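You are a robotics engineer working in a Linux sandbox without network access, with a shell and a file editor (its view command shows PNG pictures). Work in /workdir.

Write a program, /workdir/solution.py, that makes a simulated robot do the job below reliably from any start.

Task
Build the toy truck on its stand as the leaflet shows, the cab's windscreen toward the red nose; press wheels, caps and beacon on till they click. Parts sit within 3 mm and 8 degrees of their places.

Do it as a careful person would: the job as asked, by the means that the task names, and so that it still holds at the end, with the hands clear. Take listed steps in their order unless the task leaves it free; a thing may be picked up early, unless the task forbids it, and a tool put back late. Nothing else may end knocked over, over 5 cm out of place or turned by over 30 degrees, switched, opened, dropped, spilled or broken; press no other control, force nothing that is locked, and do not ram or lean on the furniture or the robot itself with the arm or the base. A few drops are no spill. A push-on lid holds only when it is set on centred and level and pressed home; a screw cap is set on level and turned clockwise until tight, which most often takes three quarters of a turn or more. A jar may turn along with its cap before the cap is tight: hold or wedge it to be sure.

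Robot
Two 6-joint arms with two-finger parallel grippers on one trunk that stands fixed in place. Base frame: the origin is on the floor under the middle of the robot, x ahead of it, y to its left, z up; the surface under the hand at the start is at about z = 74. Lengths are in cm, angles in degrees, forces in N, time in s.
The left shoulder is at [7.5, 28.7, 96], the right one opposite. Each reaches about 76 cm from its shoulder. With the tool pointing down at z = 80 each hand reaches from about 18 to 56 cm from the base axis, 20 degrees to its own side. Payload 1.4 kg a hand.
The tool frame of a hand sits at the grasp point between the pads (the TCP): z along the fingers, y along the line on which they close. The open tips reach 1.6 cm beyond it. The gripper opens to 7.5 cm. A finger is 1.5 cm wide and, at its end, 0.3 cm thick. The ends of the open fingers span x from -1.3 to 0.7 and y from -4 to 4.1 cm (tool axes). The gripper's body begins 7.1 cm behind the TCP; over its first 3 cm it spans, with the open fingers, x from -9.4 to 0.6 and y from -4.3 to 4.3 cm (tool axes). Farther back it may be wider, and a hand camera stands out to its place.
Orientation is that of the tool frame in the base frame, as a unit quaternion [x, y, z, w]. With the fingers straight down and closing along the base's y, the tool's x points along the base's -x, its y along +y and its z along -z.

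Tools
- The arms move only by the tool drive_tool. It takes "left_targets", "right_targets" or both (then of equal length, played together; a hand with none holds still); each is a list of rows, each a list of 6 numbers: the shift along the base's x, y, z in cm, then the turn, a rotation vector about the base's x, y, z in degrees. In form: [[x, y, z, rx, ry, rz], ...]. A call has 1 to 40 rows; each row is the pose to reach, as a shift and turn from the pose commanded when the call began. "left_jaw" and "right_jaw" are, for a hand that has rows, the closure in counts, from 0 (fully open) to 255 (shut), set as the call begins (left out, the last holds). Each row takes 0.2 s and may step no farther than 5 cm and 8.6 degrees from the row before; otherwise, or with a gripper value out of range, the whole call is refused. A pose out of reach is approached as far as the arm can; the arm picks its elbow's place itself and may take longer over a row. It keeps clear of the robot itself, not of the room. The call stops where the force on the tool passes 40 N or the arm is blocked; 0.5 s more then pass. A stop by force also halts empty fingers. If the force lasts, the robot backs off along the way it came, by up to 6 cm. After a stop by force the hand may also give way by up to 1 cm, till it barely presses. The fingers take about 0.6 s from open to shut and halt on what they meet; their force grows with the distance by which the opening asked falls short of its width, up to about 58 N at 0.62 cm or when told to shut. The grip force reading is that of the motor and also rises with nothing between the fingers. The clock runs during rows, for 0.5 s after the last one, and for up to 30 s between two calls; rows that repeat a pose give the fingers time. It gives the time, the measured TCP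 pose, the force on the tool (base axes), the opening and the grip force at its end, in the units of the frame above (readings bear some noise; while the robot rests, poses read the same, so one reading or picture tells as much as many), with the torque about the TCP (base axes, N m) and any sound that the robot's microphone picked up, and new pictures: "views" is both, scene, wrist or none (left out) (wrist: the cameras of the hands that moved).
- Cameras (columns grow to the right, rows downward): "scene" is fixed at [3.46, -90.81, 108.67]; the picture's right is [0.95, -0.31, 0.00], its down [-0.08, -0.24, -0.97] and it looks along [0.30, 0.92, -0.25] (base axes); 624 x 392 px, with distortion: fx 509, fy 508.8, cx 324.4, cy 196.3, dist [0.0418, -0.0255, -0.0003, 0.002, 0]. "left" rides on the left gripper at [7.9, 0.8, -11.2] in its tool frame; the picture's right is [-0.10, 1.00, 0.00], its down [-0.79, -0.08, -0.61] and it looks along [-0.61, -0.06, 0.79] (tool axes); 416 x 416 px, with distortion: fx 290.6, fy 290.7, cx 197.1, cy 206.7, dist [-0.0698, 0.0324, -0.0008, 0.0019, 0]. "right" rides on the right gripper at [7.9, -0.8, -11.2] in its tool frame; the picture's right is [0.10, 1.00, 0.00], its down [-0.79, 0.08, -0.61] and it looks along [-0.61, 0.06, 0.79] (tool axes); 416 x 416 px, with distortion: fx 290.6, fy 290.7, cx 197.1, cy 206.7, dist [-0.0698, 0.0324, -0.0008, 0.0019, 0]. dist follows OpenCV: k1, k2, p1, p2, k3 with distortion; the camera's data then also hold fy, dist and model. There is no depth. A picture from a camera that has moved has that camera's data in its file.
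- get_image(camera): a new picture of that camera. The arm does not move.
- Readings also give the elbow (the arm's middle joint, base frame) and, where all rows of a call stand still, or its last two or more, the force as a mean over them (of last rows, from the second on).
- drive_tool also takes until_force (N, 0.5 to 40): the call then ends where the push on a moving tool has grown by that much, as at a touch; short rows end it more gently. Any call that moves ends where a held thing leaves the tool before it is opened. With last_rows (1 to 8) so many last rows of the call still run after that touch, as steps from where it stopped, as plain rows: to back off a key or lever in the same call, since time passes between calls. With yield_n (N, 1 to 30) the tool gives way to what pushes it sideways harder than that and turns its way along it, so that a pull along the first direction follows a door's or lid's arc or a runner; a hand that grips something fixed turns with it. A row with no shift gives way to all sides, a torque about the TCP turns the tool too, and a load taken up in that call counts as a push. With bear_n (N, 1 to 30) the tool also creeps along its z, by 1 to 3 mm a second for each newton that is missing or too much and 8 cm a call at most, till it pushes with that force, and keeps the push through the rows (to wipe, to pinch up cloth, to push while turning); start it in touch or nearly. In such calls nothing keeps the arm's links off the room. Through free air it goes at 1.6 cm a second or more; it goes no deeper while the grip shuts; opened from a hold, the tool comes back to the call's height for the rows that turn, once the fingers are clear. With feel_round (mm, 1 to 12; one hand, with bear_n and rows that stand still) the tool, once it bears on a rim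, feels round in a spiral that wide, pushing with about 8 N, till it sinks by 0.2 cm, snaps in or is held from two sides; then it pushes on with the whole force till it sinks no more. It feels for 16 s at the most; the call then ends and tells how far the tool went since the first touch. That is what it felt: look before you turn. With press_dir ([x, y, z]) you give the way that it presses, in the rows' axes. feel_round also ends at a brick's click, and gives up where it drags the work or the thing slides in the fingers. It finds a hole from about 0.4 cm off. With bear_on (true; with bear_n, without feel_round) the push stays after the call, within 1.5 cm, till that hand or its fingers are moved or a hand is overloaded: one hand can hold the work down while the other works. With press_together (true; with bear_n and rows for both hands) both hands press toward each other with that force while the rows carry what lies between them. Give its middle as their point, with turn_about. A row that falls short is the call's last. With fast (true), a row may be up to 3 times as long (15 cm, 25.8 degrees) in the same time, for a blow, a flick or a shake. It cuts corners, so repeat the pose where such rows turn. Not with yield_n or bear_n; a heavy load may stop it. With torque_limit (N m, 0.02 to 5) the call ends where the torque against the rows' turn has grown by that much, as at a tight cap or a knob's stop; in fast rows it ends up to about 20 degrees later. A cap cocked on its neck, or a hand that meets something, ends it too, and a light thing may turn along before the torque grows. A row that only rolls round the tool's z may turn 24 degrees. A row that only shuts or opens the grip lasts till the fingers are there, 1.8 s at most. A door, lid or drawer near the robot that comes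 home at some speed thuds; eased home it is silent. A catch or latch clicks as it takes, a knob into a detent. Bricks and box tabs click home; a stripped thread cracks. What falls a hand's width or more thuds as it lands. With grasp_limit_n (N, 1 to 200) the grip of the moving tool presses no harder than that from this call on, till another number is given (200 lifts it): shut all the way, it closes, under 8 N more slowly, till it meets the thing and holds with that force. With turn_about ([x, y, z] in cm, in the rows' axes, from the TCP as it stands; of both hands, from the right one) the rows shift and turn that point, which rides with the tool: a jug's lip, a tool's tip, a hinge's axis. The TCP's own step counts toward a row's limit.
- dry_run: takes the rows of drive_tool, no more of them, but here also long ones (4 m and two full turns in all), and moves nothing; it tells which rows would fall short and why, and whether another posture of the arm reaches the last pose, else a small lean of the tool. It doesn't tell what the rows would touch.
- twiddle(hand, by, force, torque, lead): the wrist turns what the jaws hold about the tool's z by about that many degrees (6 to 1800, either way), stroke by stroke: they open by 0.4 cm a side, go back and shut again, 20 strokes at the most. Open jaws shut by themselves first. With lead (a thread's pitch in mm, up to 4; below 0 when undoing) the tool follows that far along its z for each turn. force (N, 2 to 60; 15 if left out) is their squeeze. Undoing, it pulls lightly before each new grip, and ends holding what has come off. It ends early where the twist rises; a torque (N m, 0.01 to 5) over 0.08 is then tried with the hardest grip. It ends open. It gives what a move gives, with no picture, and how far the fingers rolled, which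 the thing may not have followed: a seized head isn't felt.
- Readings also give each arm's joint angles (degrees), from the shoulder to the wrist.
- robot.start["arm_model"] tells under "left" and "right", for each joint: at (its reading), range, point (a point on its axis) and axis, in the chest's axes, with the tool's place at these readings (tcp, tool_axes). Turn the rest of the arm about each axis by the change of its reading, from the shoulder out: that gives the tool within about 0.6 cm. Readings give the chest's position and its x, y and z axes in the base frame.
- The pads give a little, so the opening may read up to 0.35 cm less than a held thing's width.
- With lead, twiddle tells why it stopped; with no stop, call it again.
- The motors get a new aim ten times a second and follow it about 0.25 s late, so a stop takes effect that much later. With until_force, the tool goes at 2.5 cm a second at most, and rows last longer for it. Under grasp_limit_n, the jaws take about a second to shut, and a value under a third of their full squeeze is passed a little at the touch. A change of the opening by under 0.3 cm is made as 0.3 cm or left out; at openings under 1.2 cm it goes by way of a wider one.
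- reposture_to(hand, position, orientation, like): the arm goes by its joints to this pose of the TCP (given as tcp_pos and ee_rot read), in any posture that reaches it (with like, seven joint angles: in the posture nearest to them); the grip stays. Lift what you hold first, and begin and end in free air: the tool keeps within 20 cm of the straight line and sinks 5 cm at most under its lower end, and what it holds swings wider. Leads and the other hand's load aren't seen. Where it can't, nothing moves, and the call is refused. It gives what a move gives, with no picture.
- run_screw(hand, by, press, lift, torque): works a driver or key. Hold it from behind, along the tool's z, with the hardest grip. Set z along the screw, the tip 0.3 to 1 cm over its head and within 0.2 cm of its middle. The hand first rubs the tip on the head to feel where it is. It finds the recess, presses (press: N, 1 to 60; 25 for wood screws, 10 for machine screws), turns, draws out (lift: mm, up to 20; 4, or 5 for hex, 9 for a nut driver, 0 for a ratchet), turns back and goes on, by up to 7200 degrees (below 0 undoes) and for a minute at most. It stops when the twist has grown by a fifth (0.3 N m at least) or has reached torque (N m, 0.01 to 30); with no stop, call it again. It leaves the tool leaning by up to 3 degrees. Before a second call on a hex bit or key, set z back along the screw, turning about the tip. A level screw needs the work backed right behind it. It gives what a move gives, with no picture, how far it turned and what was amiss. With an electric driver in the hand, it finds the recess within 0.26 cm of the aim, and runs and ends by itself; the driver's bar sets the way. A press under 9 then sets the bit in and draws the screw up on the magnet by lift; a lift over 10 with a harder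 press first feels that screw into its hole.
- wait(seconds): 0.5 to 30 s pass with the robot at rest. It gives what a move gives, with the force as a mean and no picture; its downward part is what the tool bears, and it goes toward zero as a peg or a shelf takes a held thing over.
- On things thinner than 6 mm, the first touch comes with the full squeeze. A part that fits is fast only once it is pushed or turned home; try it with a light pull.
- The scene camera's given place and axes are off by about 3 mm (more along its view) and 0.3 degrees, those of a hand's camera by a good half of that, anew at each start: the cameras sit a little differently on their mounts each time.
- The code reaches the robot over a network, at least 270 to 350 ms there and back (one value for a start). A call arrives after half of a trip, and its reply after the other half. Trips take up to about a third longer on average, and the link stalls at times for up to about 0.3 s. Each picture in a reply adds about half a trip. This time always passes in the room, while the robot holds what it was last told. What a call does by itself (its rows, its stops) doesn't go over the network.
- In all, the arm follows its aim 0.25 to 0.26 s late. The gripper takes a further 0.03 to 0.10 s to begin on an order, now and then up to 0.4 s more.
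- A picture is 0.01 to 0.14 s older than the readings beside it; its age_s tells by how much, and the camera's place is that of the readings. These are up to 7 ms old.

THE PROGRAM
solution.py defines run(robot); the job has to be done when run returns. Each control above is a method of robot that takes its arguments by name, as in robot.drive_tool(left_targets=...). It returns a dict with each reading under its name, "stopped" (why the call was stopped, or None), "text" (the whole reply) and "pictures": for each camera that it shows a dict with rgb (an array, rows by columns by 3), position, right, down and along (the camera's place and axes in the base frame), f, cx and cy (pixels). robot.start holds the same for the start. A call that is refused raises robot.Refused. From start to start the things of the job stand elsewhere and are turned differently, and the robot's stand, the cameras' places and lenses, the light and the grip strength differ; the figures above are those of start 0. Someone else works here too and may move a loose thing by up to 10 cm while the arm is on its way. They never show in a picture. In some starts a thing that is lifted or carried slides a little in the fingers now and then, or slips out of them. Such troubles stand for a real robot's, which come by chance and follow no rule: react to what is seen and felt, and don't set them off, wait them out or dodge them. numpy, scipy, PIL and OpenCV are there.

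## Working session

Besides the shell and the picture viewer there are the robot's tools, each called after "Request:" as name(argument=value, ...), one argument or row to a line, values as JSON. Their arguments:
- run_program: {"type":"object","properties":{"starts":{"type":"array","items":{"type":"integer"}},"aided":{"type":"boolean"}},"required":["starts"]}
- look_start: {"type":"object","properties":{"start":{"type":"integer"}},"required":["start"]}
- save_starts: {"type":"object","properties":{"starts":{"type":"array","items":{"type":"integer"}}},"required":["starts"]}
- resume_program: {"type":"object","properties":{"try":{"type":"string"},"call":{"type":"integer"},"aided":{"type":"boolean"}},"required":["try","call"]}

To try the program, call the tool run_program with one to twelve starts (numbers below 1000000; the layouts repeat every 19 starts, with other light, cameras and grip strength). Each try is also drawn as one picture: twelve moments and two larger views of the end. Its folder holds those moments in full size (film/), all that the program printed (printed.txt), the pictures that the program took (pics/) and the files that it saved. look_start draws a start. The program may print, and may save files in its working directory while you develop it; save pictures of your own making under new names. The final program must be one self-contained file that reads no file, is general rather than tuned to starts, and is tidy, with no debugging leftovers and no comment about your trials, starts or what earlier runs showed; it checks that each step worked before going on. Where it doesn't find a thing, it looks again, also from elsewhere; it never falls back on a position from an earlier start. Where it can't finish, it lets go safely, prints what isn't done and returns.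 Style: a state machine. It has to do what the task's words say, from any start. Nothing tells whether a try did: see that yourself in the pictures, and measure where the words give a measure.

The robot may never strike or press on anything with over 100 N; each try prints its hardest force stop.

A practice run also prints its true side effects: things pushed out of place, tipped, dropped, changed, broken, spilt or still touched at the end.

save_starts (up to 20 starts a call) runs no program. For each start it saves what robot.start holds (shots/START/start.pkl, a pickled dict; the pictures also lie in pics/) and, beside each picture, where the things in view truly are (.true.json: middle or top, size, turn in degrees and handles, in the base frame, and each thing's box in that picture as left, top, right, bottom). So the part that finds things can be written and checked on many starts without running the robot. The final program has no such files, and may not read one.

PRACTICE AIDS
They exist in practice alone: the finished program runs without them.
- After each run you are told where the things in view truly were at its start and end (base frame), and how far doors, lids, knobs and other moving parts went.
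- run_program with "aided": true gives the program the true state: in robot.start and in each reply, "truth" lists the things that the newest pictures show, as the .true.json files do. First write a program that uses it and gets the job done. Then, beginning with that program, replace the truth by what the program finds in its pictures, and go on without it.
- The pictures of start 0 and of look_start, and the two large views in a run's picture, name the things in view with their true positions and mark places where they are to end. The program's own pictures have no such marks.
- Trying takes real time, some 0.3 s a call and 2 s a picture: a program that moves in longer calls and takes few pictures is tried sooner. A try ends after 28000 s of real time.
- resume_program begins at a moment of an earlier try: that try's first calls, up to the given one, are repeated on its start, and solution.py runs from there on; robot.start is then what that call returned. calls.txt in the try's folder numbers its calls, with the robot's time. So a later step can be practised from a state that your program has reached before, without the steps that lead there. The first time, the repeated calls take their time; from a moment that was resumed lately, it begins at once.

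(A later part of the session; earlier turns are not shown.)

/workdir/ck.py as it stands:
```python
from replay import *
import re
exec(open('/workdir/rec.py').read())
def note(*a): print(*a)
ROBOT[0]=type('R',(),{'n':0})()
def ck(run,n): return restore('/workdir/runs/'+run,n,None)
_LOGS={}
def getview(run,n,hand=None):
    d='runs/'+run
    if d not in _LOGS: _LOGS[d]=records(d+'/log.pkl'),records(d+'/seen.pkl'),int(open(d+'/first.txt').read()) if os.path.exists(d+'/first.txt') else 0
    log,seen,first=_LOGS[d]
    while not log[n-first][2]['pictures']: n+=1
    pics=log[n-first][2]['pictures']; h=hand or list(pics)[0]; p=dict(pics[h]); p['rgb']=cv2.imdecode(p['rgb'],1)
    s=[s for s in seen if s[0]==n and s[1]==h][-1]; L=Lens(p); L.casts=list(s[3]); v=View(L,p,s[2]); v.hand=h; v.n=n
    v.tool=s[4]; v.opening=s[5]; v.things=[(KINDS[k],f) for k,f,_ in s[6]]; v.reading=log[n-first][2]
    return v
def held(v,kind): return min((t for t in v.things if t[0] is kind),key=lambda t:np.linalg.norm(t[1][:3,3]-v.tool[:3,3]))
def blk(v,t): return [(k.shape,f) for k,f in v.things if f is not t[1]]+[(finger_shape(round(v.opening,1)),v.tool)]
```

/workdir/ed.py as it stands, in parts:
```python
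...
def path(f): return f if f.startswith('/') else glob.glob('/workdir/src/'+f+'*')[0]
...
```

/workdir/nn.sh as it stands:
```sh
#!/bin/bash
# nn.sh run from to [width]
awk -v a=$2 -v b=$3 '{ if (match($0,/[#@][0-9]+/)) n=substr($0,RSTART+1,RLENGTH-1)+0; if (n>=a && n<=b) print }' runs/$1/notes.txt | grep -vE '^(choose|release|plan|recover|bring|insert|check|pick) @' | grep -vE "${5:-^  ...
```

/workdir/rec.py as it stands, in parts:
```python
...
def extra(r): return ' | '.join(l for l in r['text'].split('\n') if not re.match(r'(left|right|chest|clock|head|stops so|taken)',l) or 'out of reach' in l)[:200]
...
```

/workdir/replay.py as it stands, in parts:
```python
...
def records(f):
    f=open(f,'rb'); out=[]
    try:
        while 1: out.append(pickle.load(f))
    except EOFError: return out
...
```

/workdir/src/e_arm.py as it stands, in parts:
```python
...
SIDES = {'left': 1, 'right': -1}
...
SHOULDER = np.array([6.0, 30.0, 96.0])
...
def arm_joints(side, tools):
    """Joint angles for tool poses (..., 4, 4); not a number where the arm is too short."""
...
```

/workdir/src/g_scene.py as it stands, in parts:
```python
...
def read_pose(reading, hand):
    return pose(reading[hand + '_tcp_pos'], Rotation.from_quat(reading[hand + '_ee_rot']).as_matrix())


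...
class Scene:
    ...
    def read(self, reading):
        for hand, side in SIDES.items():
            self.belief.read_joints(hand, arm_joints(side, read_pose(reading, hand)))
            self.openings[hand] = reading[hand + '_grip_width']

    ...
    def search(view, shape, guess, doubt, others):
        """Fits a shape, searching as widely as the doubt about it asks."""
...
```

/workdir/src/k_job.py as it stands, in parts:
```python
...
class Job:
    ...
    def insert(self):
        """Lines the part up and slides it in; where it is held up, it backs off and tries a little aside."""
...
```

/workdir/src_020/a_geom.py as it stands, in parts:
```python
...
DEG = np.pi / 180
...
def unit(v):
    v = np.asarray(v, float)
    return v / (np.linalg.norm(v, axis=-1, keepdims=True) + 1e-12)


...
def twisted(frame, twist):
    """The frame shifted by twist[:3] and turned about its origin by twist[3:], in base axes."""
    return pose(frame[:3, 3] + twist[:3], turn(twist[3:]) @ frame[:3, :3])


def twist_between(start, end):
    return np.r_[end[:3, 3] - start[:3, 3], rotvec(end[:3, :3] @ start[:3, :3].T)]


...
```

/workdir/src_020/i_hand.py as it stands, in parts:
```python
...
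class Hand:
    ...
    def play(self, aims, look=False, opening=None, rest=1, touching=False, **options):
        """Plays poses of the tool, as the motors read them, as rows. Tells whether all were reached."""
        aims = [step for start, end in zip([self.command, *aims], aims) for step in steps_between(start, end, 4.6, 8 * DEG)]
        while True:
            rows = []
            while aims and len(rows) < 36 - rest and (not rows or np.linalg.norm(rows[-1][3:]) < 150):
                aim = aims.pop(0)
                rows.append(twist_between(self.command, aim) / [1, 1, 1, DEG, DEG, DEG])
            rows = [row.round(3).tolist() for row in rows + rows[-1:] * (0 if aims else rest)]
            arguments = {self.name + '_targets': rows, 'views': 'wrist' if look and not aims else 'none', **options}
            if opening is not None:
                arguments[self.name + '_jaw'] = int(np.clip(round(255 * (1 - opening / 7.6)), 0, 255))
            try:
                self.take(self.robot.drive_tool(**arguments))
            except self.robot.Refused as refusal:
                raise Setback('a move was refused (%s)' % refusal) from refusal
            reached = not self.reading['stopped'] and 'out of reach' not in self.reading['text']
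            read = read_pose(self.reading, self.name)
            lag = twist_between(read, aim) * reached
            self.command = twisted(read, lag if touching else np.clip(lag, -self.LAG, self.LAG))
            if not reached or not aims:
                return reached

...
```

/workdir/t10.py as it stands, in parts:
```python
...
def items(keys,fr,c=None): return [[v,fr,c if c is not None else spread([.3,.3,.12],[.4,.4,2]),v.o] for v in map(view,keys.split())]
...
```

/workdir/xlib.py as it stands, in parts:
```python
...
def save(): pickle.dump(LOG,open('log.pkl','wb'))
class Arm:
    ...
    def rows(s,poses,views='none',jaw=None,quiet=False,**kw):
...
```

View /workdir/v/a.png

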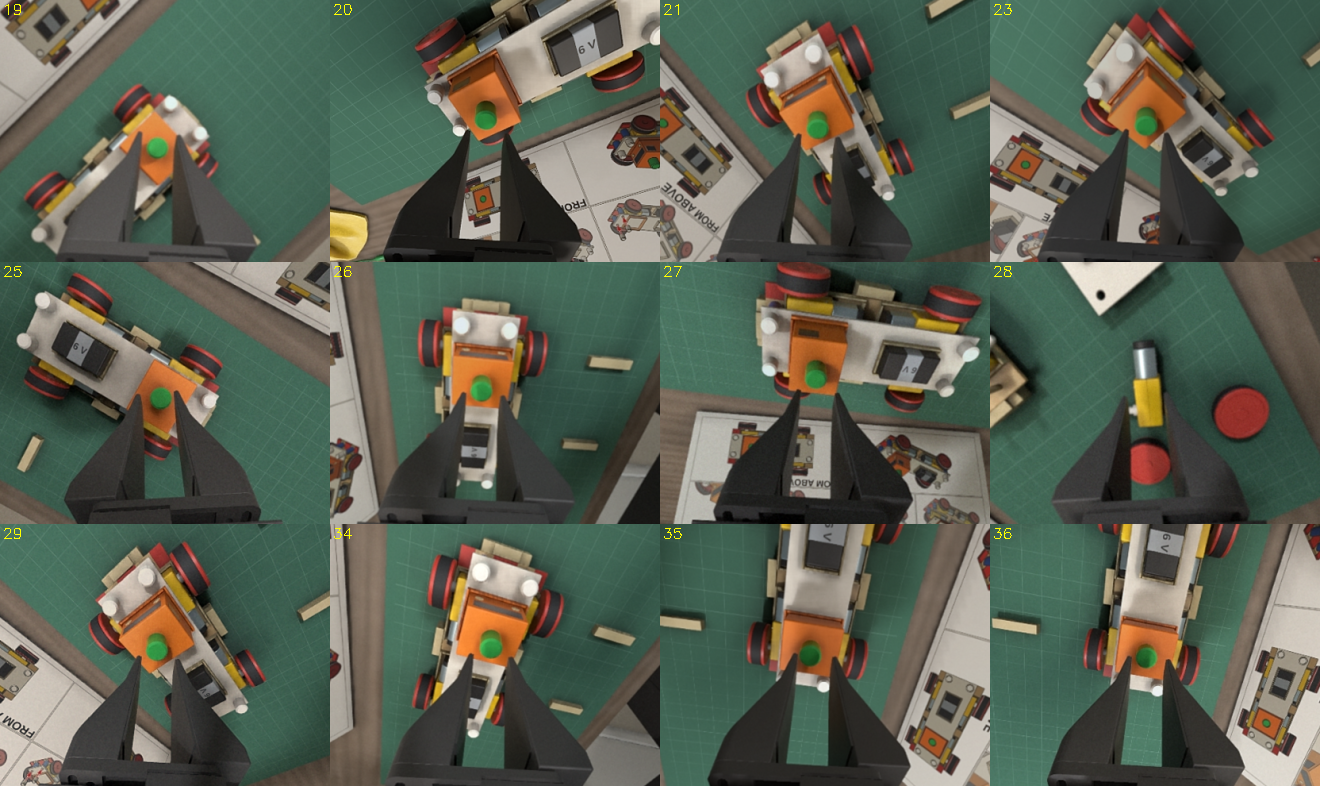

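```bash
cd /workdir && grep -E "SETBACK|move |I sits|I in|I mouth" runs/021_start28/notes.txt | cut -c1-190
```

```text
  move motor left w 6.3 cost 4.2 z [ 0.59 -0.04 -0.81] [ 0.41 -0.49 -0.77] from [59.  24.3 76. ] to [42.6 36.1 76.5] rest
  move motor left w 1.86 cost 1.3 z [-0.25 -0.22 -0.94] [ 0.   -0.34 -0.94] from [42.7 36.1 76.2] to [55.6  2.2 78.2] seat
  I mouth motor #57 off [0.04 0.04 1.  ] ang [ 0.2  0.  -0.2] F [0. 0. 1.] w 1.80 
  I in #59 off [-0.05 -0.01 -0.03] ang [-0.1  0.1  0.1] F [-1. -5.  2.] w 1.80 
  I sits motor #61 off [ 0.   -0.04 -0.01] ang [-1.1  1.1 -0.1] F [ 0. -1. -1.] w 2.40 
  move motor left w 6.3 cost 3.5 z [ 0.62  0.24 -0.75] [ 0.2  -0.54 -0.82] from [61.8 45.  74.9] to [45.7 21.1 76.5] rest
  move motor left w 1.86 cost 0.6 z [-0.17 -0.04 -0.98] [ 0.   -0.18 -0.98] from [45.6 21.1 76.2] to [55.6 10.6 78.2] seat
  I mouth motor #85 off [-0.01  0.09  0.91] ang [0.2 0.1 0.1] F [ 1.  1. -0.] w 1.80 
  I in #87 off [ 0.04 -0.08  0.01] ang [-0.2 -1.   0. ] F [1. 4. 4.] w 1.80 
  I sits motor #89 off [ 0.02 -0.04 -0.01] ang [-1.6  0.4  0.4] F [-1. -0. -1.] w 2.40 
  move motor left w 6.3 cost 8.3 z [ 0.09 -0.1  -0.99] [ 0.5  -0.29 -0.82] from [49.9 43.  75.4] to [ 42.9 -10.4  76.3] rest
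  move motor right w 6.3 cost 11.3 z [ 0.17 -0.09 -0.98] [ 0.22  0.26 -0.94] from [ 42.7 -10.4  76.1] to [51.9 -7.3 76.3] rest
  move motor right w 6.3 cost 8.3 z [ 0.5   0.59 -0.63] [ 0.14 -0.4  -0.91] from [51.5 -7.5 76. ] to [44.4 -8.9 76.5] rest
  move motor left w 1.86 cost 5.6 z [ 0.3   0.16 -0.94] [ 0.22 -0.34 -0.92] from [44.2 -9.3 76.2] to [60.9  2.3 78.4] seat
  I mouth motor #142 off [0.03 0.03 0.87] ang [12.6  0.1  0.2] F [ 1.  3. -1.] w 1.80 
  I in #144 off [ 0.04 -0.14  0.14] ang [12.8 -0.2  0. ] F [2. 5. 2.] w 1.80 
  I sits motor #146 off [ 0.04 -0.01 -0.01] ang [ 1.   0.6 -0.3] F [ 2.  3. -1.] w 2.40 
  move motor left w 2.2 cost 10.7 z [ 0.57  0.09 -0.82] [ 0.29 -0.5  -0.82] from [66.2 28.1 76. ] to [59.2 22.7 76.1] rest
  move motor left w 6.3 cost 6.3 z [ 0.61  0.36 -0.71] [ 0.17  0.47 -0.87] from [59.  22.6 76. ] to [47.2 21.1 76.5] rest
  move motor left w 1.86 cost 3.4 z [-0.1  -0.03 -0.99] [ 0.16 -0.09 -0.98] from [47.2 21.1 76.2] to [60.8 10.6 78.3] seat
  I mouth motor #182 off [0.06 0.07 0.99] ang [ 9.  -0.1  0.2] F [ 1.  1. -0.] w 1.80 
  I mouth motor #186 off [-0.02  0.02  1.05] ang [9.  0.1 0.1] F [ 0. -3. -1.] w 1.80 
  SETBACK @192 insert: the motor does not line up with its place
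  move motor left w 1.86 cost 3.8 z [ 0.01 -0.01 -1.  ] [ 0.23 -0.01 -0.97] from [47.1 21.2 76.2] to [60.8 10.6 78.4] seat
  I mouth motor #212 off [-0.04 -0.06  0.66] ang [12.7  0.2  0.1] F [ 1.  4. -0.] w 1.80 
  I mouth motor #218 off [-0.    0.08  1.26] ang [12.9  0.1 -0. ] F [ 1.  1. -0.] w 1.80 
  I mouth motor #225 off [ 0.03 -0.08  1.08] ang [12.9 -0.   0.2] F [-0.  1.  1.] w 1.80 
  I mouth motor #228 off [0.02 0.06 1.33] ang [13.1 -0.3 -0. ] F [-1. -0.  1.] w 1.80 
  I mouth motor #234 off [0.07 0.03 1.21] ang [13.2 -0.   0. ] F [-1. -2. -0.] w 1.80 
  I mouth motor #237 off [-0.11 -0.02  1.01] ang [12.9  0.2 -0.1] F [ 1.  3. -1.] w 1.80 
  SETBACK @239 insert: the motor does not go in
  move motor left w 1.86 cost 4.0 z [-0.09  0.04 -0.99] [ 0.16 -0.1  -0.98] from [47.  21.2 76.2] to [60.9 10.6 78.3] seat
  SETBACK @259 insert: the motor does not line up with its place
  move motor left w 1.86 cost 4.4 z [-0.09  0.04 -1.  ] [ 0.16 -0.09 -0.98] from [46.9 21.  76.2] to [60.9 10.6 78.3] seat
  I mouth motor #277 off [-0.02 -0.07  0.91] ang [ 8.8 -0.  -0.1] F [ 1. -0. -1.] w 1.80 
  I mouth motor #280 off [-0.01 -0.02  1.09] ang [ 8.9  0.  -0.1] F [1. 3. 0.] w 1.80 
  SETBACK @290 insert: the motor does not line up with its place
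  move motor left w 1.86 cost 4.6 z [-0.01  0.01 -1.  ] [ 0.23 -0.01 -0.97] from [47.1 20.9 76.2] to [60.9 10.6 78.4] seat
  I mouth motor #308 off [0.02 0.08 1.37] ang [12.9 -0.   0.1] F [ 0.  0. -1.] w 1.80 
  I in #310 off [-0.   -0.04  0.27] ang [13.2  0.2  0.1] F [1. 5. 5.] w 1.80 
  SETBACK @313 check: the motor does not sit in its place
  move motor left w 1.86 cost 5.2 z [ 0.36 -0.08 -0.93] [ 0.23 -0.09 -0.97] from [60.9 10.6 78.4] to [60.9 10.6 78.4] seat
  I mouth motor #330 off [-0.03 -0.    0.91] ang [13.   0.2  0. ] F [ 2.  4. -1.] w 1.80 
  I mouth motor #333 off [0.02 0.01 1.3 ] ang [12.9  0.1  0.1] F [-1. -4. -0.] w 1.80 
  I mouth motor #337 off [-0.03 -0.1   1.12] ang [12.8 -0.1  0.2] F [ 0. -0.  1.] w 1.80 
  I mouth motor #344 off [-0.01  0.15  1.07] ang [13.2  0.2 -0. ] F [1. 1. 1.] w 1.80 
  I mouth motor #354 off [ 0.06 -0.02  1.12] ang [12.9  0.1 -0. ] F [ 0.  3. -0.] w 1.80 
  I mouth motor #358 off [-0.1   0.01  1.1 ] ang [13.2  0.1  0.1] F [-1. -2.  0.] w 1.80 
  SETBACK @361 insert: the motor does not go in
  move motor left w 6.3 cost 9.6 z [ 0.79 -0.   -0.61] [ 0.66 -0.38 -0.64] from [60.9 10.6 78.2] to [47.2 21.1 76.3] rest
  move motor left w 1.86 cost 4.4 z [-0.12 -0.23 -0.97] [ 0.15 -0.26 -0.95] from [47.3 21.3 76.2] to [60.9 10.6 78.3] seat
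  I mouth motor #391 off [-0.06 -0.01  0.88] ang [8.9 0.2 0.2] F [0. 2. 0.] w 1.80 
  I mouth motor #399 off [-0.01  0.03  1.36] ang [ 9.  -0.2  0.2] F [1. 1. 1.] w 1.80 
  I mouth motor #404 off [-0.04 -0.06  1.  ] ang [ 9.1  0.2 -0. ] F [0. 0. 0.] w 1.80 
  I mouth motor #411 off [0.03 0.09 0.88] ang [ 8.6 -0.1  0.1] F [-1. -4.  1.] w 1.80 
  I mouth motor #417 off [0.09 0.04 1.16] ang [9.1 0.2 0.1] F [-0.  0.  1.] w 1.80 
  SETBACK @427 insert: the motor does not line up with its place
```

```bash
cd /workdir && export OMP_NUM_THREADS=1 OPENBLAS_NUM_THREADS=1 && ./nn.sh 021_start28 176 240 150 | head -90; cat t65.py
```

```text
 I mouth motor #182 off [0.06 0.07 0.99] ang [9. -0.1 0.2] F [1. 1. -0.] w 1.80 
 I adv #183 off [0.1 0.17 0.43] ang [9. -0.2 -0.] F [-2. -7. -0.] w 1.80 
 I adv #184 off [0.02 0.21 1.16] ang [8.8 -0. 0.2] F [-1. -3. -1.] w 1.80 
 I mouth motor #186 off [-0.02 0.02 1.05] ang [9. 0.1 0.1] F [0. -3. -1.] w 1.80 
 I adv #187 off [0.01 0.16 0.61] ang [9.2 0.1 0.1] F [-1. -1. 1.] w 1.80 
 I adv #188 off [-0.09 0.04 1.21] ang [9. 0.2 0.1] F [2. 6. -1.] w 1.80 
 SETBACK @192 insert: the motor does not line up with its place
put_down @193 motor left
 I adv #195 off [-10.64 -13.74 -1.93] ang [1.5 -3.4 -110.9] F [-1. -4. 4.] w 1.80 
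study @197 motor left
 move motor left w 1.86 cost 3.8 z [0.01 -0.01 -1.] [0.23 -0.01 -0.97] from [47.1 21.2 76.2] to [60.8 10.6 78.4] seat
 I jaws #202 1.8 57.0 
 I mouth motor #212 off [-0.04 -0.06 0.66] ang [12.7 0.2 0.1] F [1. 4. -0.] w 1.80 
 I adv #213 off [0.02 -0.06 0.41] ang [12.8 -0.1 -0.2] F [1. 1. -0.] w 1.80 
 I adv #214 off [-0. 0.1 1.35] ang [12.9 -0.1 -0.1] F [-1. -0. -2.] w 1.80 
 I mouth motor #218 off [-0. 0.08 1.26] ang [12.9 0.1 -0.] F [1. 1. -0.] w 1.80 
 I adv #219 off [0. 0.14 0.36] ang [13.1 0. 0.] F [1. 6. 4.] w 1.80 
 I adv #220 off [0.02 0.14 0.35] ang [13.2 -0. 0.1] F [2. 4. 3.] w 1.80 
 I adv #221 off [-0. 0.06 1.1] ang [13.1 0.1 0.2] F [-0. 0. -1.] w 1.80 
 I mouth motor #225 off [0.03 -0.08 1.08] ang [12.9 -0. 0.2] F [-0. 1. 1.] w 1.80 
 I adv #226 off [0.06 -0.06 0.57] ang [13. -0.2 -0.1] F [-0. 1. 0.] w 1.80 
 I adv #227 off [-0.02 -0.07 1.06] ang [12.8 -0.1 0.] F [0. 2. -3.] w 1.80 
 I mouth motor #228 off [0.02 0.06 1.33] ang [13.1 -0.3 -0.] F [-1. -0. 1.] w 1.80 
 I adv #229 off [-0. 0. 0.32] ang [13.3 -0.3 0.] F [1. 3. 4.] w 1.80 
 I adv #230 off [0.02 0. 0.3] ang [13.5 -0.3 0.3] F [1. 4. 5.] w 1.80 
 I adv #231 off [0.12 0.2 1.25] ang [13.2 -0.2 0.1] F [-1. -5. -1.] w 1.80 
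 I mouth motor #234 off [0.07 0.03 1.21] ang [13.2 -0. 0.] F [-1. -2. -0.] w 1.80 
 I adv #235 off [0.08 0.1 0.64] ang [13.5 -0. 0.1] F [-1. -5. 1.] w 1.80 
 I adv #236 off [0.13 0.25 1.48] ang [13.3 0.1 0.3] F [-0. -2. -1.] w 1.80 
 I mouth motor #237 off [-0.11 -0.02 1.01] ang [12.9 0.2 -0.1] F [1. 3. -1.] w 1.80 
 I adv #238 off [-0.02 0.23 0.57] ang [13.2 0. -0.] F [-1. -5. -0.] w 1.80 
 I adv #239 off [-0.06 0.14 1.31] ang [13.1 0.1 -0.] F [0. -2. -1.] w 1.80 
 SETBACK @239 insert: the motor does not go in
put_down @240 motor left
from ck import *
import sys,glob
for a in sys.argv[1:]:
    run,n=a.split(':'); run=run.replace('_','_start'); n=int(n)
    ns=sorted(int(os.path.basename(f)[:-4]) for f in glob.glob('runs/'+run+'/ck/*.pkl') if 'maps' not in f)
    m=max(k for k in ns if k<=n); job,st=ck(run,m); h=job.hand
    plan=job.move.target@job.move.grasp
    print(a,m,st,job.thing,h,'cost %.1f'%job.move.cost)
    for nm,T in (('plan',plan),('aim',job.before(job.seat.short)),('mouth',job.before(job.seat.stroke+0.3)),('runup',job.before(job.seat.stroke+1.0))):
        j=h.joints_for(T); print('  ',nm,(j/DEG).round(0),'room %.1f'%(joint_room(j)/DEG),'dev',(twist_between(plan,T)[3:]/DEG).round(1))
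```

```bash
cd /workdir && export OMP_NUM_THREADS=1 OPENBLAS_NUM_THREADS=1 && python3 t65.py 021_28:182 021_28:212 021_28:142 && cat > t80.py <<'E'
from ck import *
import sys
run=sys.argv[1].replace('_','_start'); a,b=int(sys.argv[2]),int(sys.argv[3]); L=records('runs/'+run+'/log.pkl'); S={s[0]:s for s in records('runs/'+run+'/seen.pkl')}
cmd=None
for n in range(a,b+1):
    nm,kw,r=L[n]; h=[x for x in SIDES if x+'_targets' in kw]
    if not h: continue
    h=h[0]; T=read_pose(r,h); j=arm_joints(SIDES[h],T)/DEG; rows=np.array(kw[h+'_targets'])
    prev=read_pose(L[n-1][2],h)
    print(n,len(rows),'row',rows[-1].round(2),'moved',(twist_between(prev,T)/[1,1,1,DEG,DEG,DEG]).round(2)[:3],'j',j.round(1)[:4],'true-read',(S[n][4][:3,3]-T[:3,3]).round(2) if n in S else '', extra(r)[:40])
E
python3 t80.py 021_28 178 192;  python3 t80.py 021_28 208 232
```

```text
021_28:182 177 insert motor left cost 3.4
   plan [ 15.  70.  37.  62.  89. 101.] room 5.3 dev [0. 0. 0.]
   aim [ 15.  69.  39.  60.  90. 101.] room 6.5 dev [ 0.8 -0.7 -0. ]
   mouth [ 15.  69.  38.  62.  90. 101.] room 5.7 dev [ 0.8 -0.7 -0. ]
   runup [ 15.  68.  37.  63.  90. 101.] room 5.0 dev [ 0.8 -0.7 -0. ]
021_28:212 205 insert motor left cost 3.8
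   plan [ 17.  64.  48.  54.  95. 103.] room 12.2 dev [0. 0. 0.]
   aim [ 17.  64.  48.  54.  96. 103.] room 12.5 dev [ 0.8 -0.4  0.3]
   mouth [ 17.  64.  47.  55.  96. 103.] room 11.7 dev [ 0.8 -0.4  0.3]
   runup [ 17.  63.  46.  57.  96. 103.] room 11.1 dev [ 0.8 -0.4  0.3]
021_28:142 139 insert motor left cost 5.6
   plan [ 20.  70.  44.  47.  77. 107.] room 7.3 dev [0. 0. 0.]
   aim [ 20.  70.  43.  48.  77. 106.] room 6.8 dev [-0.2  0.3 -0.3]
   mouth [ 20.  70.  42.  49.  77. 106.] room 7.5 dev [-0.2  0.3 -0.3]
   runup [ 20.  69.  41.  50.  77. 106.] room 7.5 dev [-0.2  0.3 -0.3]
178 6 row [ 0.04 -0.14 -2.2  -0.48 -0.41 -0.28] moved [ 0.04 -0.02 -2.36] j [15.2 69.  37.1 63. ] true-read [0.46 0.47 0.06] 
179 5 row [-0.   -0.04 -0.08 -0.22 -0.24 -0.08] moved [-0.2  -0.03 -0.44] j [15.3 68.6 38.8 61.9] true-read [ 0.44  0.53 -0.03] 
180 5 row [ 0.16 -0.07  0.36 -0.31 -0.6  -0.16] moved [ 0.15 -0.03  0.46] j [15.1 67.4 40.5 60.5] true-read [ 0.41  0.41 -0.01] 
181 5 row [ 0.06  0.08 -0.04  0.28 -0.03 -0.  ] moved [ 0.16 -0.14  0.32] j [15.3 67.4 39.8 60.8] true-read [0.46 0.53 0.07] 
182 5 row [-0.11  0.05 -0.38  0.09  0.28 -0.13] moved [-0.07  0.05 -0.48] j [15.3 67.8 40.  60.5] true-read [0.46 0.51 0.04] 
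183 4 row [-0.04  0.05 -0.74  0.1   0.03 -0.16] moved [ 0.15  0.07 -0.59] j [15.1 68.7 39.6 60. ] true-read [0.42 0.41 0.08] 
184 3 row [-0.    0.09  1.05  0.09 -0.06  0.03] moved [0.02 0.05 0.73] j [15.1 68.6 38.  61.7] true-read  
185 5 row [-0.   -0.01 -0.3   0.    0.   -0.01] moved [-0.33 -0.03 -0.41] j [15.2 67.8 40.6 60.3] true-read [0.43 0.52 0.01] 
186 5 row [ 0.11 -0.04  0.3  -0.16 -0.43 -0.11] moved [ 0.12 -0.04  0.35] j [15.3 67.3 40.7 60.1] true-read [0.46 0.54 0.03] 
187 4 row [-0.   -0.02 -0.8  -0.1  -0.03 -0.08] moved [ 0.13 -0.07 -0.51] j [15.3 67.9 40.8 59.3] true-read [0.46 0.57 0.1 ] 
188 3 row [-0.05 -0.03  0.99  0.02  0.   -0.08] moved [-0.12  0.12  0.6 ] j [15.2 67.1 41.1 59.8] true-read  
189 5 row [-0.07 -0.   -0.3   0.   -0.    0.  ] moved [-0.17  0.   -0.38] j [15.3 67.  42.1 59.2] true-read [ 0.43  0.53 -0.01] 
190 5 row [ 0.08 -0.05  0.28 -0.02 -0.31  0.14] moved [0.16 0.06 0.58] j [15.1 66.9 41.  60.1] true-read [0.41 0.45 0.04] 
191 5 row [-0.04 -0.01 -0.26  0.06  0.04  0.13] moved [-0.22 -0.14 -0.48] j [15.4 66.4 43.1 58.6] true-read [ 0.48  0.63 -0.03] 
192 5 row [ 0.06 -0.09  0.2  -0.42 -0.01  0.05] moved [0.29 0.02 0.48] j [15.2 66.1 42.8 58.5] true-read [0.45 0.47 0.05] 
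208 5 row [ 0.15  0.02  0.31 -0.16 -0.41 -0.21] moved [0.29 0.   0.53] j [17.  63.7 47.3 55.2] true-read [0.38 0.4  0.03] 
209 5 row [-0.09  0.02 -0.18  0.15  0.17 -0.05] moved [-0.04 -0.01  0.  ] j [17.  63.8 47.1 55.5] true-read [0.4  0.42 0.05] 
210 5 row [-0.08  0.01 -0.2   0.06  0.07 -0.02] moved [-0.16  0.09 -0.35] j [17.  63.7 48.  54.9] true-read [ 0.36  0.39 -0.02] 
211 5 row [ 0.09 -0.04  0.16 -0.02 -0.28 -0.05] moved [ 0.21 -0.09  0.16] j [17.1 64.4 46.2 55.9] true-read [0.38 0.42 0.1 ] 
212 5 row [-0.11  0.01 -0.09 -0.01 -0.04 -0.09] moved [-0.19  0.   -0.37] j [17.1 63.9 48.1 54.6] true-read [ 0.39  0.47 -0.05] 
213 3 row [ 0.05 -0.05 -0.41 -0.17 -0.23 -0.12] moved [ 0.   0.  -0.3] j [17.  63.9 48.8 53.7] true-read [ 0.39  0.42 -0.01] 
214 3 row [ 0.    0.1   1.07 -0.02 -0.04  0.06] moved [0.17 0.02 0.95] j [17.  63.6 47.3 55.2] true-read  
215 5 row [-0.   -0.01 -0.3   0.    0.   -0.01] moved [-0.19 -0.01 -0.31] j [17.1 63.  49.1 53.9] true-read [ 0.38  0.48 -0.03] 
216 5 row [ 0.06 -0.05  0.06 -0.03 -0.    0.1 ] moved [ 0.24 -0.13  0.28] j [17.2 63.6 47.5 54.8] true-read [0.41 0.54 0.02] 
217 5 row [-0.16  0.01 -0.23 -0.    0.24  0.03] moved [-0.41  0.17 -0.36] j [17.1 62.8 49.7 53.8] true-read [ 0.4   0.5  -0.03] 
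218 5 row [ 0.19 -0.07  0.13 -0.04 -0.17  0.06] moved [ 0.3  -0.12  0.28] j [17.1 63.5 47.8 54.8] true-read [0.41 0.52 0.  ] 
219 5 row [-0.06 -0.02 -0.92 -0.1  -0.06  0.01] moved [ 0.1  -0.01 -0.88] j [17.1 64.1 48.7 53.2] true-read [ 0.37  0.52 -0.02] 
220 2 row [ 0.01  0.01 -0.18 -0.02 -0.02 -0.03] moved [-0.01 -0.02 -0.05] j [17.1 64.1 48.9 53. ] true-read [0.4  0.51 0.02] 
221 4 row [-0.01  0.02  1.24 -0.    0.04 -0.1 ] moved [-0.1   0.03  0.76] j [17.1 63.2 48.9 53.8] true-read  
222 5 row [-0.08 -0.   -0.3   0.   -0.    0.  ] moved [-0.1  -0.06  0.14] j [17.2 62.9 49.1 53.9] true-read [0.44 0.56 0.05] 
223 5 row [-0.06 -0.   -0.16 -0.06  0.19 -0.16] moved [ 0.03  0.   -0.18] j [17.2 63.2 48.8 54. ] true-read [0.43 0.56 0.02] 
224 5 row [-0.07  0.02  0.02 -0.09 -0.02 -0.08] moved [-0.11  0.08 -0.18] j [17.1 63.2 49.3 53.7] true-read [ 0.39  0.51 -0.02] 
225 5 row [ 0.06 -0.    0.2   0.02 -0.23 -0.16] moved [0.07 0.02 0.18] j [17.1 63.  49.3 53.7] true-read [0.4  0.44 0.02] 
226 4 row [ 0.    0.01 -0.77  0.03 -0.1  -0.14] moved [ 0.01 -0.01 -0.52] j [17.  63.1 50.4 52.3] true-read [0.4  0.42 0.03] 
227 3 row [-0.02  0.08  1.05  0.07  0.02  0.  ] moved [0.01 0.06 0.5 ] j [17.  63.  49.3 53.6] true-read  
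228 5 row [ 0.16 -0.01 -0.3   0.   -0.   -0.  ] moved [0.1  0.   0.24] j [16.9 62.8 49.2 53.7] true-read [0.41 0.41 0.06] 
229 5 row [ 0.02 -0.01 -0.97  0.21  0.09  0.03] moved [-0.03 -0.04 -1.  ] j [17.  63.3 50.6 51.7] true-read [0.39 0.45 0.04] 
230 2 row [-0.   -0.04 -0.19  0.11  0.01 -0.07] moved [-0.01 -0.1  -0.03] j [17.1 63.3 50.6 51.6] true-read [0.43 0.53 0.06] 
231 4 row [ 0.02 -0.05  1.27  0.05  0.13 -0.34] moved [ 0.22 -0.09  0.98] j [17.1 63.8 47.4 54.4] true-read  
232 5 row [-0.08 -0.08 -0.3  -0.   -0.    0.  ] moved [-0.37  0.04 -0.4 ] j [17.2 63.8 48.2 54.4] true-read [ 0.39  0.44 -0.02] 
```

```bash
cd /workdir && export OMP_NUM_THREADS=1 OPENBLAS_NUM_THREADS=1 && cat > t81.py <<'E'
from ck import *
import sys
run=sys.argv[1].replace('_','_start'); a,b=int(sys.argv[2]),int(sys.argv[3]); L=records('runs/'+run+'/log.pkl')
job,st=ck(run,a); h=job.hand.name; cmd=job.hand.command; sd=SIDES[h]; j0=arm_joints(sd,read_pose(L[a+1][2],h))/DEG
for n in range(a+1,b+1):
    nm,kw,r=L[n]
    if h+'_targets' not in kw: continue
    rows=np.array(kw[h+'_targets']); path=np.array([twisted(cmd,x*[1,1,1,DEG,DEG,DEG]) for x in rows]); cj=arm_joints(sd,path)/DEG-j0; cmd=path[-1]
    j=arm_joints(sd,read_pose(r,h))/DEG-j0
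    print(n,'sh cmd',cj[:,1].round(1),'-> %.2f'%j[1],'| el',cj[:,2].round(1),'-> %.2f'%j[2],'| lag',(cj[-1]-j).round(2)[:4])
E
python3 t81.py 021_28 177 192;  python3 t81.py 021_28 205 220
```

```text
178 sh cmd [-0.6 -0.8 -0.7 -0.6 -0.5 -0.5] -> 0.00 | el [-2.1  0.4  0.8  1.1  1.4  1.4] -> 0.00 | lag [ 0.13 -0.52  1.37 -1.23]
179 sh cmd [-1.3 -1.2 -1.1 -1.  -1. ] -> -0.38 | el [1.7 2.1 2.3 2.6 2.6] -> 1.74 | lag [ 0.08 -0.63  0.89 -1.14]
180 sh cmd [-1.8 -1.7 -1.6 -1.5 -1.5] -> -1.60 | el [2.  2.4 2.7 2.9 2.9] -> 3.36 | lag [ 0.2   0.1  -0.42 -0.29]
181 sh cmd [-1.5 -1.4 -1.3 -1.2 -1.2] -> -1.62 | el [1.4 1.8 2.1 2.3 2.3] -> 2.73 | lag [ 0.01  0.43 -0.38 -0.17]
182 sh cmd [-1.4 -1.2 -1.1 -1.  -1. ] -> -1.19 | el [1.9 2.3 2.5 2.8 2.8] -> 2.92 | lag [ 0.04  0.18 -0.12 -0.21]
183 sh cmd [-0.9 -0.9 -0.8 -0.8] -> -0.29 | el [3.2 3.7 4.1 4.1] -> 2.47 | lag [ 0.14 -0.51  1.58 -1.16]
184 sh cmd [-0.8 -1.4 -1.4] -> -0.37 | el [2.7 2.9 2.9] -> 0.94 | lag [ 0.11 -1.05  1.93 -1.1 ]
185 sh cmd [-1.7 -1.5 -1.4 -1.3 -1.3] -> -1.22 | el [2.4 2.8 3.  3.3 3.3] -> 3.49 | lag [ 0.   -0.08 -0.18 -0.21]
186 sh cmd [-2.  -1.9 -1.8 -1.7 -1.7] -> -1.66 | el [2.6 3.  3.2 3.5 3.5] -> 3.64 | lag [-0.05 -0.02 -0.17 -0.27]
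187 sh cmd [-1.6 -1.5 -1.4 -1.4] -> -1.06 | el [3.9 4.4 4.8 4.8] -> 3.66 | lag [-0.1  -0.35  1.16 -1.16]
188 sh cmd [-1.6 -1.9 -1.9] -> -1.93 | el [3.8 3.6 3.6] -> 4.00 | lag [ 0.04 -0.02 -0.39  0.07]
189 sh cmd [-2.5 -2.4 -2.3 -2.2 -2.2] -> -2.02 | el [3.9 4.2 4.5 4.7 4.7] -> 4.98 | lag [ 0.02 -0.15 -0.26 -0.19]
190 sh cmd [-2.9 -2.7 -2.6 -2.5 -2.5] -> -2.12 | el [3.9 4.3 4.5 4.7 4.7] -> 3.92 | lag [ 0.18 -0.35  0.83 -1.13]
191 sh cmd [-2.9 -2.7 -2.6 -2.5 -2.5] -> -2.62 | el [4.5 4.9 5.1 5.4 5.4] -> 5.96 | lag [-0.02  0.13 -0.59 -0.17]
192 sh cmd [-2.8 -2.6 -2.5 -2.4 -2.4] -> -2.92 | el [4.  4.4 4.6 4.8 4.8] -> 5.66 | lag [ 0.09  0.52 -0.82  0.2 ]
206 sh cmd [-0.   0.2  0.3  0.4  0.4] -> 0.00 | el [-1.  -0.7 -0.4 -0.2 -0.2] -> 0.00 | lag [-0.12  0.4  -0.18 -0.37]
207 sh cmd [0.2 0.4 0.5 0.6 0.6] -> 0.58 | el [-1.2 -0.9 -0.6 -0.4 -0.4] -> -0.21 | lag [-0.07  0.06 -0.19 -0.48]
208 sh cmd [-0.   0.1  0.2  0.4  0.4] -> 0.19 | el [-1.3 -0.9 -0.7 -0.5 -0.5] -> -0.44 | lag [ 0.01  0.18 -0.04 -0.37]
209 sh cmd [0.  0.2 0.3 0.4 0.4] -> 0.29 | el [-1.  -0.7 -0.5 -0.2 -0.2] -> -0.68 | lag [ 0.03  0.13  0.45 -0.75]
210 sh cmd [-0.   0.1  0.2  0.4  0.4] -> 0.19 | el [-0.5 -0.2  0.1  0.3  0.3] -> 0.25 | lag [ 0.1   0.18  0.06 -0.59]
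211 sh cmd [-0.2  0.   0.1  0.3  0.3] -> 0.91 | el [-0.6 -0.3 -0.   0.2  0.2] -> -1.51 | lag [ 0.06 -0.65  1.72 -1.65]
212 sh cmd [-0.6 -0.4 -0.3 -0.1 -0.1] -> 0.40 | el [0.4 0.7 1.  1.2 1.2] -> 0.34 | lag [ 0.02 -0.53  0.87 -0.96]
213 sh cmd [-0.1 -0.  -0. ] -> 0.40 | el [1.7 2.1 2.1] -> 1.08 | lag [ 0.1  -0.45  0.99 -1.29]
214 sh cmd [-0.5 -0.8 -0.8] -> 0.11 | el [1.6 1.1 1.1] -> -0.46 | lag [ 0.09 -0.92  1.58 -1.18]
215 sh cmd [-1.1 -0.9 -0.8 -0.6 -0.6] -> -0.47 | el [0.7 1.  1.2 1.5 1.5] -> 1.37 | lag [-0.   -0.18  0.11 -0.4 ]
216 sh cmd [-0.8 -0.7 -0.6 -0.4 -0.4] -> 0.06 | el [0.1 0.5 0.7 0.9 0.9] -> -0.25 | lag [-0.07 -0.48  1.16 -0.94]
217 sh cmd [-1.  -0.8 -0.7 -0.6 -0.6] -> -0.73 | el [0.8 1.2 1.4 1.6 1.6] -> 2.00 | lag [ 0.03  0.18 -0.36 -0.31]
218 sh cmd [-0.6 -0.4 -0.3 -0.1 -0.1] -> -0.01 | el [-0.2  0.1  0.4  0.6  0.6] -> 0.02 | lag [ 0.04 -0.13  0.56 -0.84]
219 sh cmd [-0.  -0.   0.   0.1  0.1] -> 0.58 | el [0.9 1.4 1.8 2.3 2.3] -> 0.92 | lag [ 0.07 -0.49  1.37 -1.19]
220 sh cmd [0.2 0.2] -> 0.55 | el [2.5 2.5] -> 1.14 | lag [ 0.07 -0.35  1.35 -1.31]
```

```bash
cd /workdir && export OMP_NUM_THREADS=1 OPENBLAS_NUM_THREADS=1 && cat > t82.py <<'E'
from ck import *
import sys,glob
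rows_=[]
for d in sorted(glob.glob('runs/021_*')):
    run=d[5:]; L=records(d+'/log.pkl'); txt=open(d+'/notes.txt').read()
    for m in re.finditer(r'^insert @(\d+) (\w+) (\w+)',txt,re.M):
        a=int(m[1]); h=m[3]; sd=SIDES[h]; mm=re.compile(r'I mouth \w+ #(\d+)|SETBACK @(\d+)').search(txt,m.end()); b=int(mm[1] or mm[2])
        job,st=ck(run,a); cmd=job.hands[h].command
        for n in range(a+1,b+1):
            nm,kw,r=L[n]
            if h+'_targets' not in kw: continue
            cmd=twisted(cmd,np.array(kw[h+'_targets'][-1])*[1,1,1,DEG,DEG,DEG]); T=read_pose(r,h); j=arm_joints(sd,T)
            rad=unit((T[:3,3]-SHOULDER*[1,sd,1])*[1,1,0]); tw=twist_between(T,cmd)
            rows_.append((int(run[9:]),a,n-a,b-a,*(j/DEG),*((arm_joints(sd,cmd)-j)/DEG),tw[:3]@rad,tw[2]))
R=np.array(rows_); np.save('lags.npy',R)
for lo,hi in ((24,40),(40,50),(50,60),(60,75),(75,90),(90,110),(110,170)):
    s=R[(R[:,6]>=lo)&(R[:,6]<hi)]
    if len(s): print(lo,hi,len(s),'tries %.1f'%s[s[:,2]==1,3].mean(),'lag mean',s[:,10:16].mean(0).round(2),'sd',s[:,10:16].std(0).round(2),'rad,z sd',s[:,16:].std(0).round(2))
E
python3 t82.py; python3 - <<'E'
import sys; sys.path.insert(0,'/workdir')
import os; os.chdir('/workdir')
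from replay import *
L=records('runs/021_start28/log.pkl')
for n in (210,211): print(L[n][2]['text'][:900]); print({k:v for k,v in L[n][1].items()})
E
```

```text
24 40 81 tries 3.8 lag mean [-0.01  0.02 -0.06 -0.21 -0.02 -0.03] sd [0.08 0.54 1.15 0.76 0.31 0.2 ] rad,z sd [0.1  0.17]
40 50 141 tries 3.6 lag mean [-0.01 -0.03  0.13 -0.36 -0.09  0.  ] sd [0.08 0.31 0.64 0.49 0.28 0.23] rad,z sd [0.08 0.16]
50 60 194 tries 3.3 lag mean [-0.02  0.08  0.08 -0.28 -0.02 -0.02] sd [0.09 0.34 0.59 0.48 0.28 0.24] rad,z sd [0.08 0.14]
60 75 205 tries 3.2 lag mean [-0.02  0.18 -0.07 -0.12 -0.02 -0.05] sd [0.13 0.25 0.41 0.34 0.33 0.24] rad,z sd [0.08 0.1 ]
75 90 116 tries 3.0 lag mean [ 0.    0.2  -0.06 -0.11  0.04  0.05] sd [0.1  0.24 0.38 0.37 0.2  0.24] rad,z sd [0.07 0.09]
90 110 45 tries 2.4 lag mean [-0.01  0.13  0.05 -0.18  0.   -0.03] sd [0.11 0.19 0.34 0.4  0.23 0.23] rad,z sd [0.06 0.06]
110 170 8 tries 2.7 lag mean [ 0.08  0.27 -0.34  0.4   0.14 -0.24] sd [0.07 0.14 0.29 0.33 0.09 0.1 ] rad,z sd [0.05 0.07]
clock: 704.6
left_tcp_pos: [59.97, 10.75, 80.73]
left_ee_rot: [-0.68, 0.723, -0.076, 0.101]
left_ft_force: [3.4, -1.0, 0.8]
left_ft_torque: [0.0, -0.02, 0.0]
left_grip_width: 1.8
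left_finger_force: 57.2
left_joint angles: [17.0, 63.7, 0.0, 48.0, 55.0, 95.7, 102.8]
left_elbow: [30.51, 22.52, 107.68]
right_tcp_pos: [26.03, -43.79, 102.48]
right_ee_rot: [0.298, 0.951, -0.026, 0.082]
right_ft_force: [0.4, 0.9, -0.3]
right_ft_torque: [0.05, -0.01, -0.02]
right_grip_width: 6.78
right_finger_force: 0.0
right_joint angles: [-34.6, -4.9, 0.0, 98.2, 76.9, 90.0, 0.3]
right_elbow: [5.8, -29.81, 122.31]
left joints allow a turn about the tool's z of: [30.0, -10.0]
chest position: [0.0, 0.0, 96.0]
chest axes: [[1.0, 0.0, 0.0], [0.0, 1.0, 0.0], [0.0, 0.0, 1.0]]
{'left_targets': [[-0.145, -0.169, 0.508, 0.05, 0.063, -0.018], [-0.117, -0.097, 0.226, 0.053, 0.065, -0.016], [-0.096, -0.044, 0.015, 0.055, 0.067, -0.016], [-0.076, 0.009, -0.196, 0.057, 0.069, -0.017], [-0.076, 0.009, -0.196, 0.057, 0.069, -0.017]], 'views': 'wrist'}
clock: 707.2
left_tcp_pos: [60.18, 10.66, 80.89]
left_ee_rot: [-0.68, 0.723, -0.076, 0.102]
left_ft_force: [-7.2, 2.5, 0.2]
left_ft_torque: [-0.01, 0.03, 0.05]
left_grip_width: 1.8
left_finger_force: 57.1
left_joint angles: [17.0, 64.3, 0.0, 46.6, 55.7, 95.7, 102.8]
left_elbow: [30.6, 22.41, 107.49]
right_tcp_pos: [26.03, -43.79, 102.48]
right_ee_rot: [0.298, 0.951, -0.026, 0.082]
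right_ft_force: [-0.1, 0.9, 0.1]
right_ft_torque: [0.02, -0.02, -0.05]
right_grip_width: 6.78
right_finger_force: 0.1
right_joint angles: [-34.6, -4.9, 0.0, 98.2, 76.9, 90.0, 0.3]
right_elbow: [5.8, -29.81, 122.31]
left joints allow a turn about the tool's z of: [30.0, -10.0]
chest position: [0.0, 0.0, 96.0]
chest axes: [[1.0, 0.0, 0.0], [0.0, 1.0, 0.0], [0.0, 0.0, 1.0]]
{'left_targets': [[0.02, -0.216, 0.866, -0.025, -0.28, -0.053], [0.049, -0.143, 0.584, -0.022, -0.279, -0.052], [0.071, -0.089, 0.373, -0.02, -0.278, -0.05], [0.093, -0.035, 0.162, -0.017, -0.276, -0.049], [0.093, -0.035, 0.162, -0.017, -0.276, -0.049]], 'views': 'wrist'}
```

```bash
cd /workdir && export OMP_NUM_THREADS=1 OPENBLAS_NUM_THREADS=1 && sed -n '/^insert @30/,/^pick @32/p' runs/021_start28/notes.txt | cut -c1-150 | tail -28; python3 show.py 021_start28 4 0.8 - 310 312 313 +313 315 +315 317 146
```

```text
  I   adv #412 off [0.03 0.03 0.38] ang [ 9.3 -0.4  0. ] F [1. 5. 3.] w 1.80 
  #413 l cha:39,60/52/1 sta:60,92/22/2 mot:34,44/7/1! mot:40,58/50/3 mot:54,89/42/2 mot:25,56/8/1!
  I   adv #413 off [0.07 0.12 0.44] ang [ 9.4 -0.4  0.2] F [-1. -4.  4.] w 1.80 
  I   adv #414 off [0.05 0.24 1.4 ] ang [ 9.2 -0.1 -0. ] F [-1. -5.  0.] w 1.80 
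  #415 l cha:43,67/63/0 sta:71,99/26/1 mot:44,64/11/0 mot:36,57/45/1! mot:54,85/41/1 mot:28,56/10/1!
  #416 l cha:39,65/54/1 sta:66,94/23/1 mot:52,67/14/0 mot:38,58/48/2! mot:60,87/47/1 mot:22,48/9/2!
  #417 l cha:40,64/54/2 sta:65,93/24/1 mot:48,69/12/1 mot:40,63/50/2 mot:58,89/45/1 mot:23,49/8/2!
  I mouth motor #417 off [0.09 0.04 1.16] ang [9.1 0.2 0.1] F [-0.  0.  1.] w 1.80 
  #418 l cha:40,66/56/0 sta:72,97/26/1 mot:45,54/9/0 mot:36,53/45/0! mot:52,86/41/2 mot:27,53/9/1!
  I   adv #418 off [ 0.05 -0.02  0.39] ang [9.  0.3 0.1] F [-1. -0.  2.] w 1.80 
  #419 l cha:39,66/56/1 sta:73,99/26/1 mot:42,56/8/0 mot:35,56/44/1! mot:47,84/37/2 mot:27,55/9/2!
  I   adv #419 off [ 0.05 -0.01  0.38] ang [9.2 0.1 0.2] F [-0.  3.  4.] w 1.80 
  I   adv #420 off [-0.02 -0.08  0.96] ang [8.8 0.2 0.3] F [-0.  0. -2.] w 1.80 
  #421 l cha:39,65/53/0 sta:72,99/26/1 mot:41,55/9/0 mot:37,55/47/2! mot:52,83/40/1 mot:25,55/8/1!
  #422 l cha:38,64/53/0 sta:73,99/27/1 mot:33,43/7/0! mot:40,59/50/1! mot:60,90/47/1 mot:24,49/7/2!
  #423 l cha:39,65/53/0 sta:67,95/24/1 mot:41,55/8/0 mot:37,53/46/0! mot:58,91/45/1 mot:25,53/7/1!
  #424 l cha:39,66/53/0 sta:71,97/26/1 mot:42,55/8/0 mot:35,55/44/1! mot:55,89/43/1 mot:25,53/7/1!
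  #425 l cha:39,64/55/0 sta:73,98/26/1 mot:41,58/8/0 mot:37,55/46/1! mot:59,89/46/1 mot:26,50/8/2!
  #426 l cha:43,67/64/0 sta:74,98/27/0 mot:47,61/9/0 mot:40,62/50/1 mot:55,85/43/1 mot:29,56/9/1!
  #427 l cha:38,65/54/0 sta:71,97/25/1 mot:39,53/8/0! mot:35,55/44/1! mot:61,89/47/2 mot:26,47/8/3!
  SETBACK @427 insert: the motor does not line up with its place
recover @427 motor left
put_down @428 motor left
  #429 l cha:57,70/16/0 sta:26,39/5/0! mot:54,87/41/1 dec:84,91/39/1 whe:62,90/31/0
  I   adv #430 off [-10.76 -13.8   -1.98] ang [  0.1   0.3 -29.3] F [-1. -4.  3.] w 1.80 
  #432 l cha:60,72/17/0 sta:25,43/6/0! mot:64,96/81/0 dec:84,92/40/1 whe:62,93/31/0 whe:35,90/5/0!
choose @432 motor left
finish @432 motor left
```

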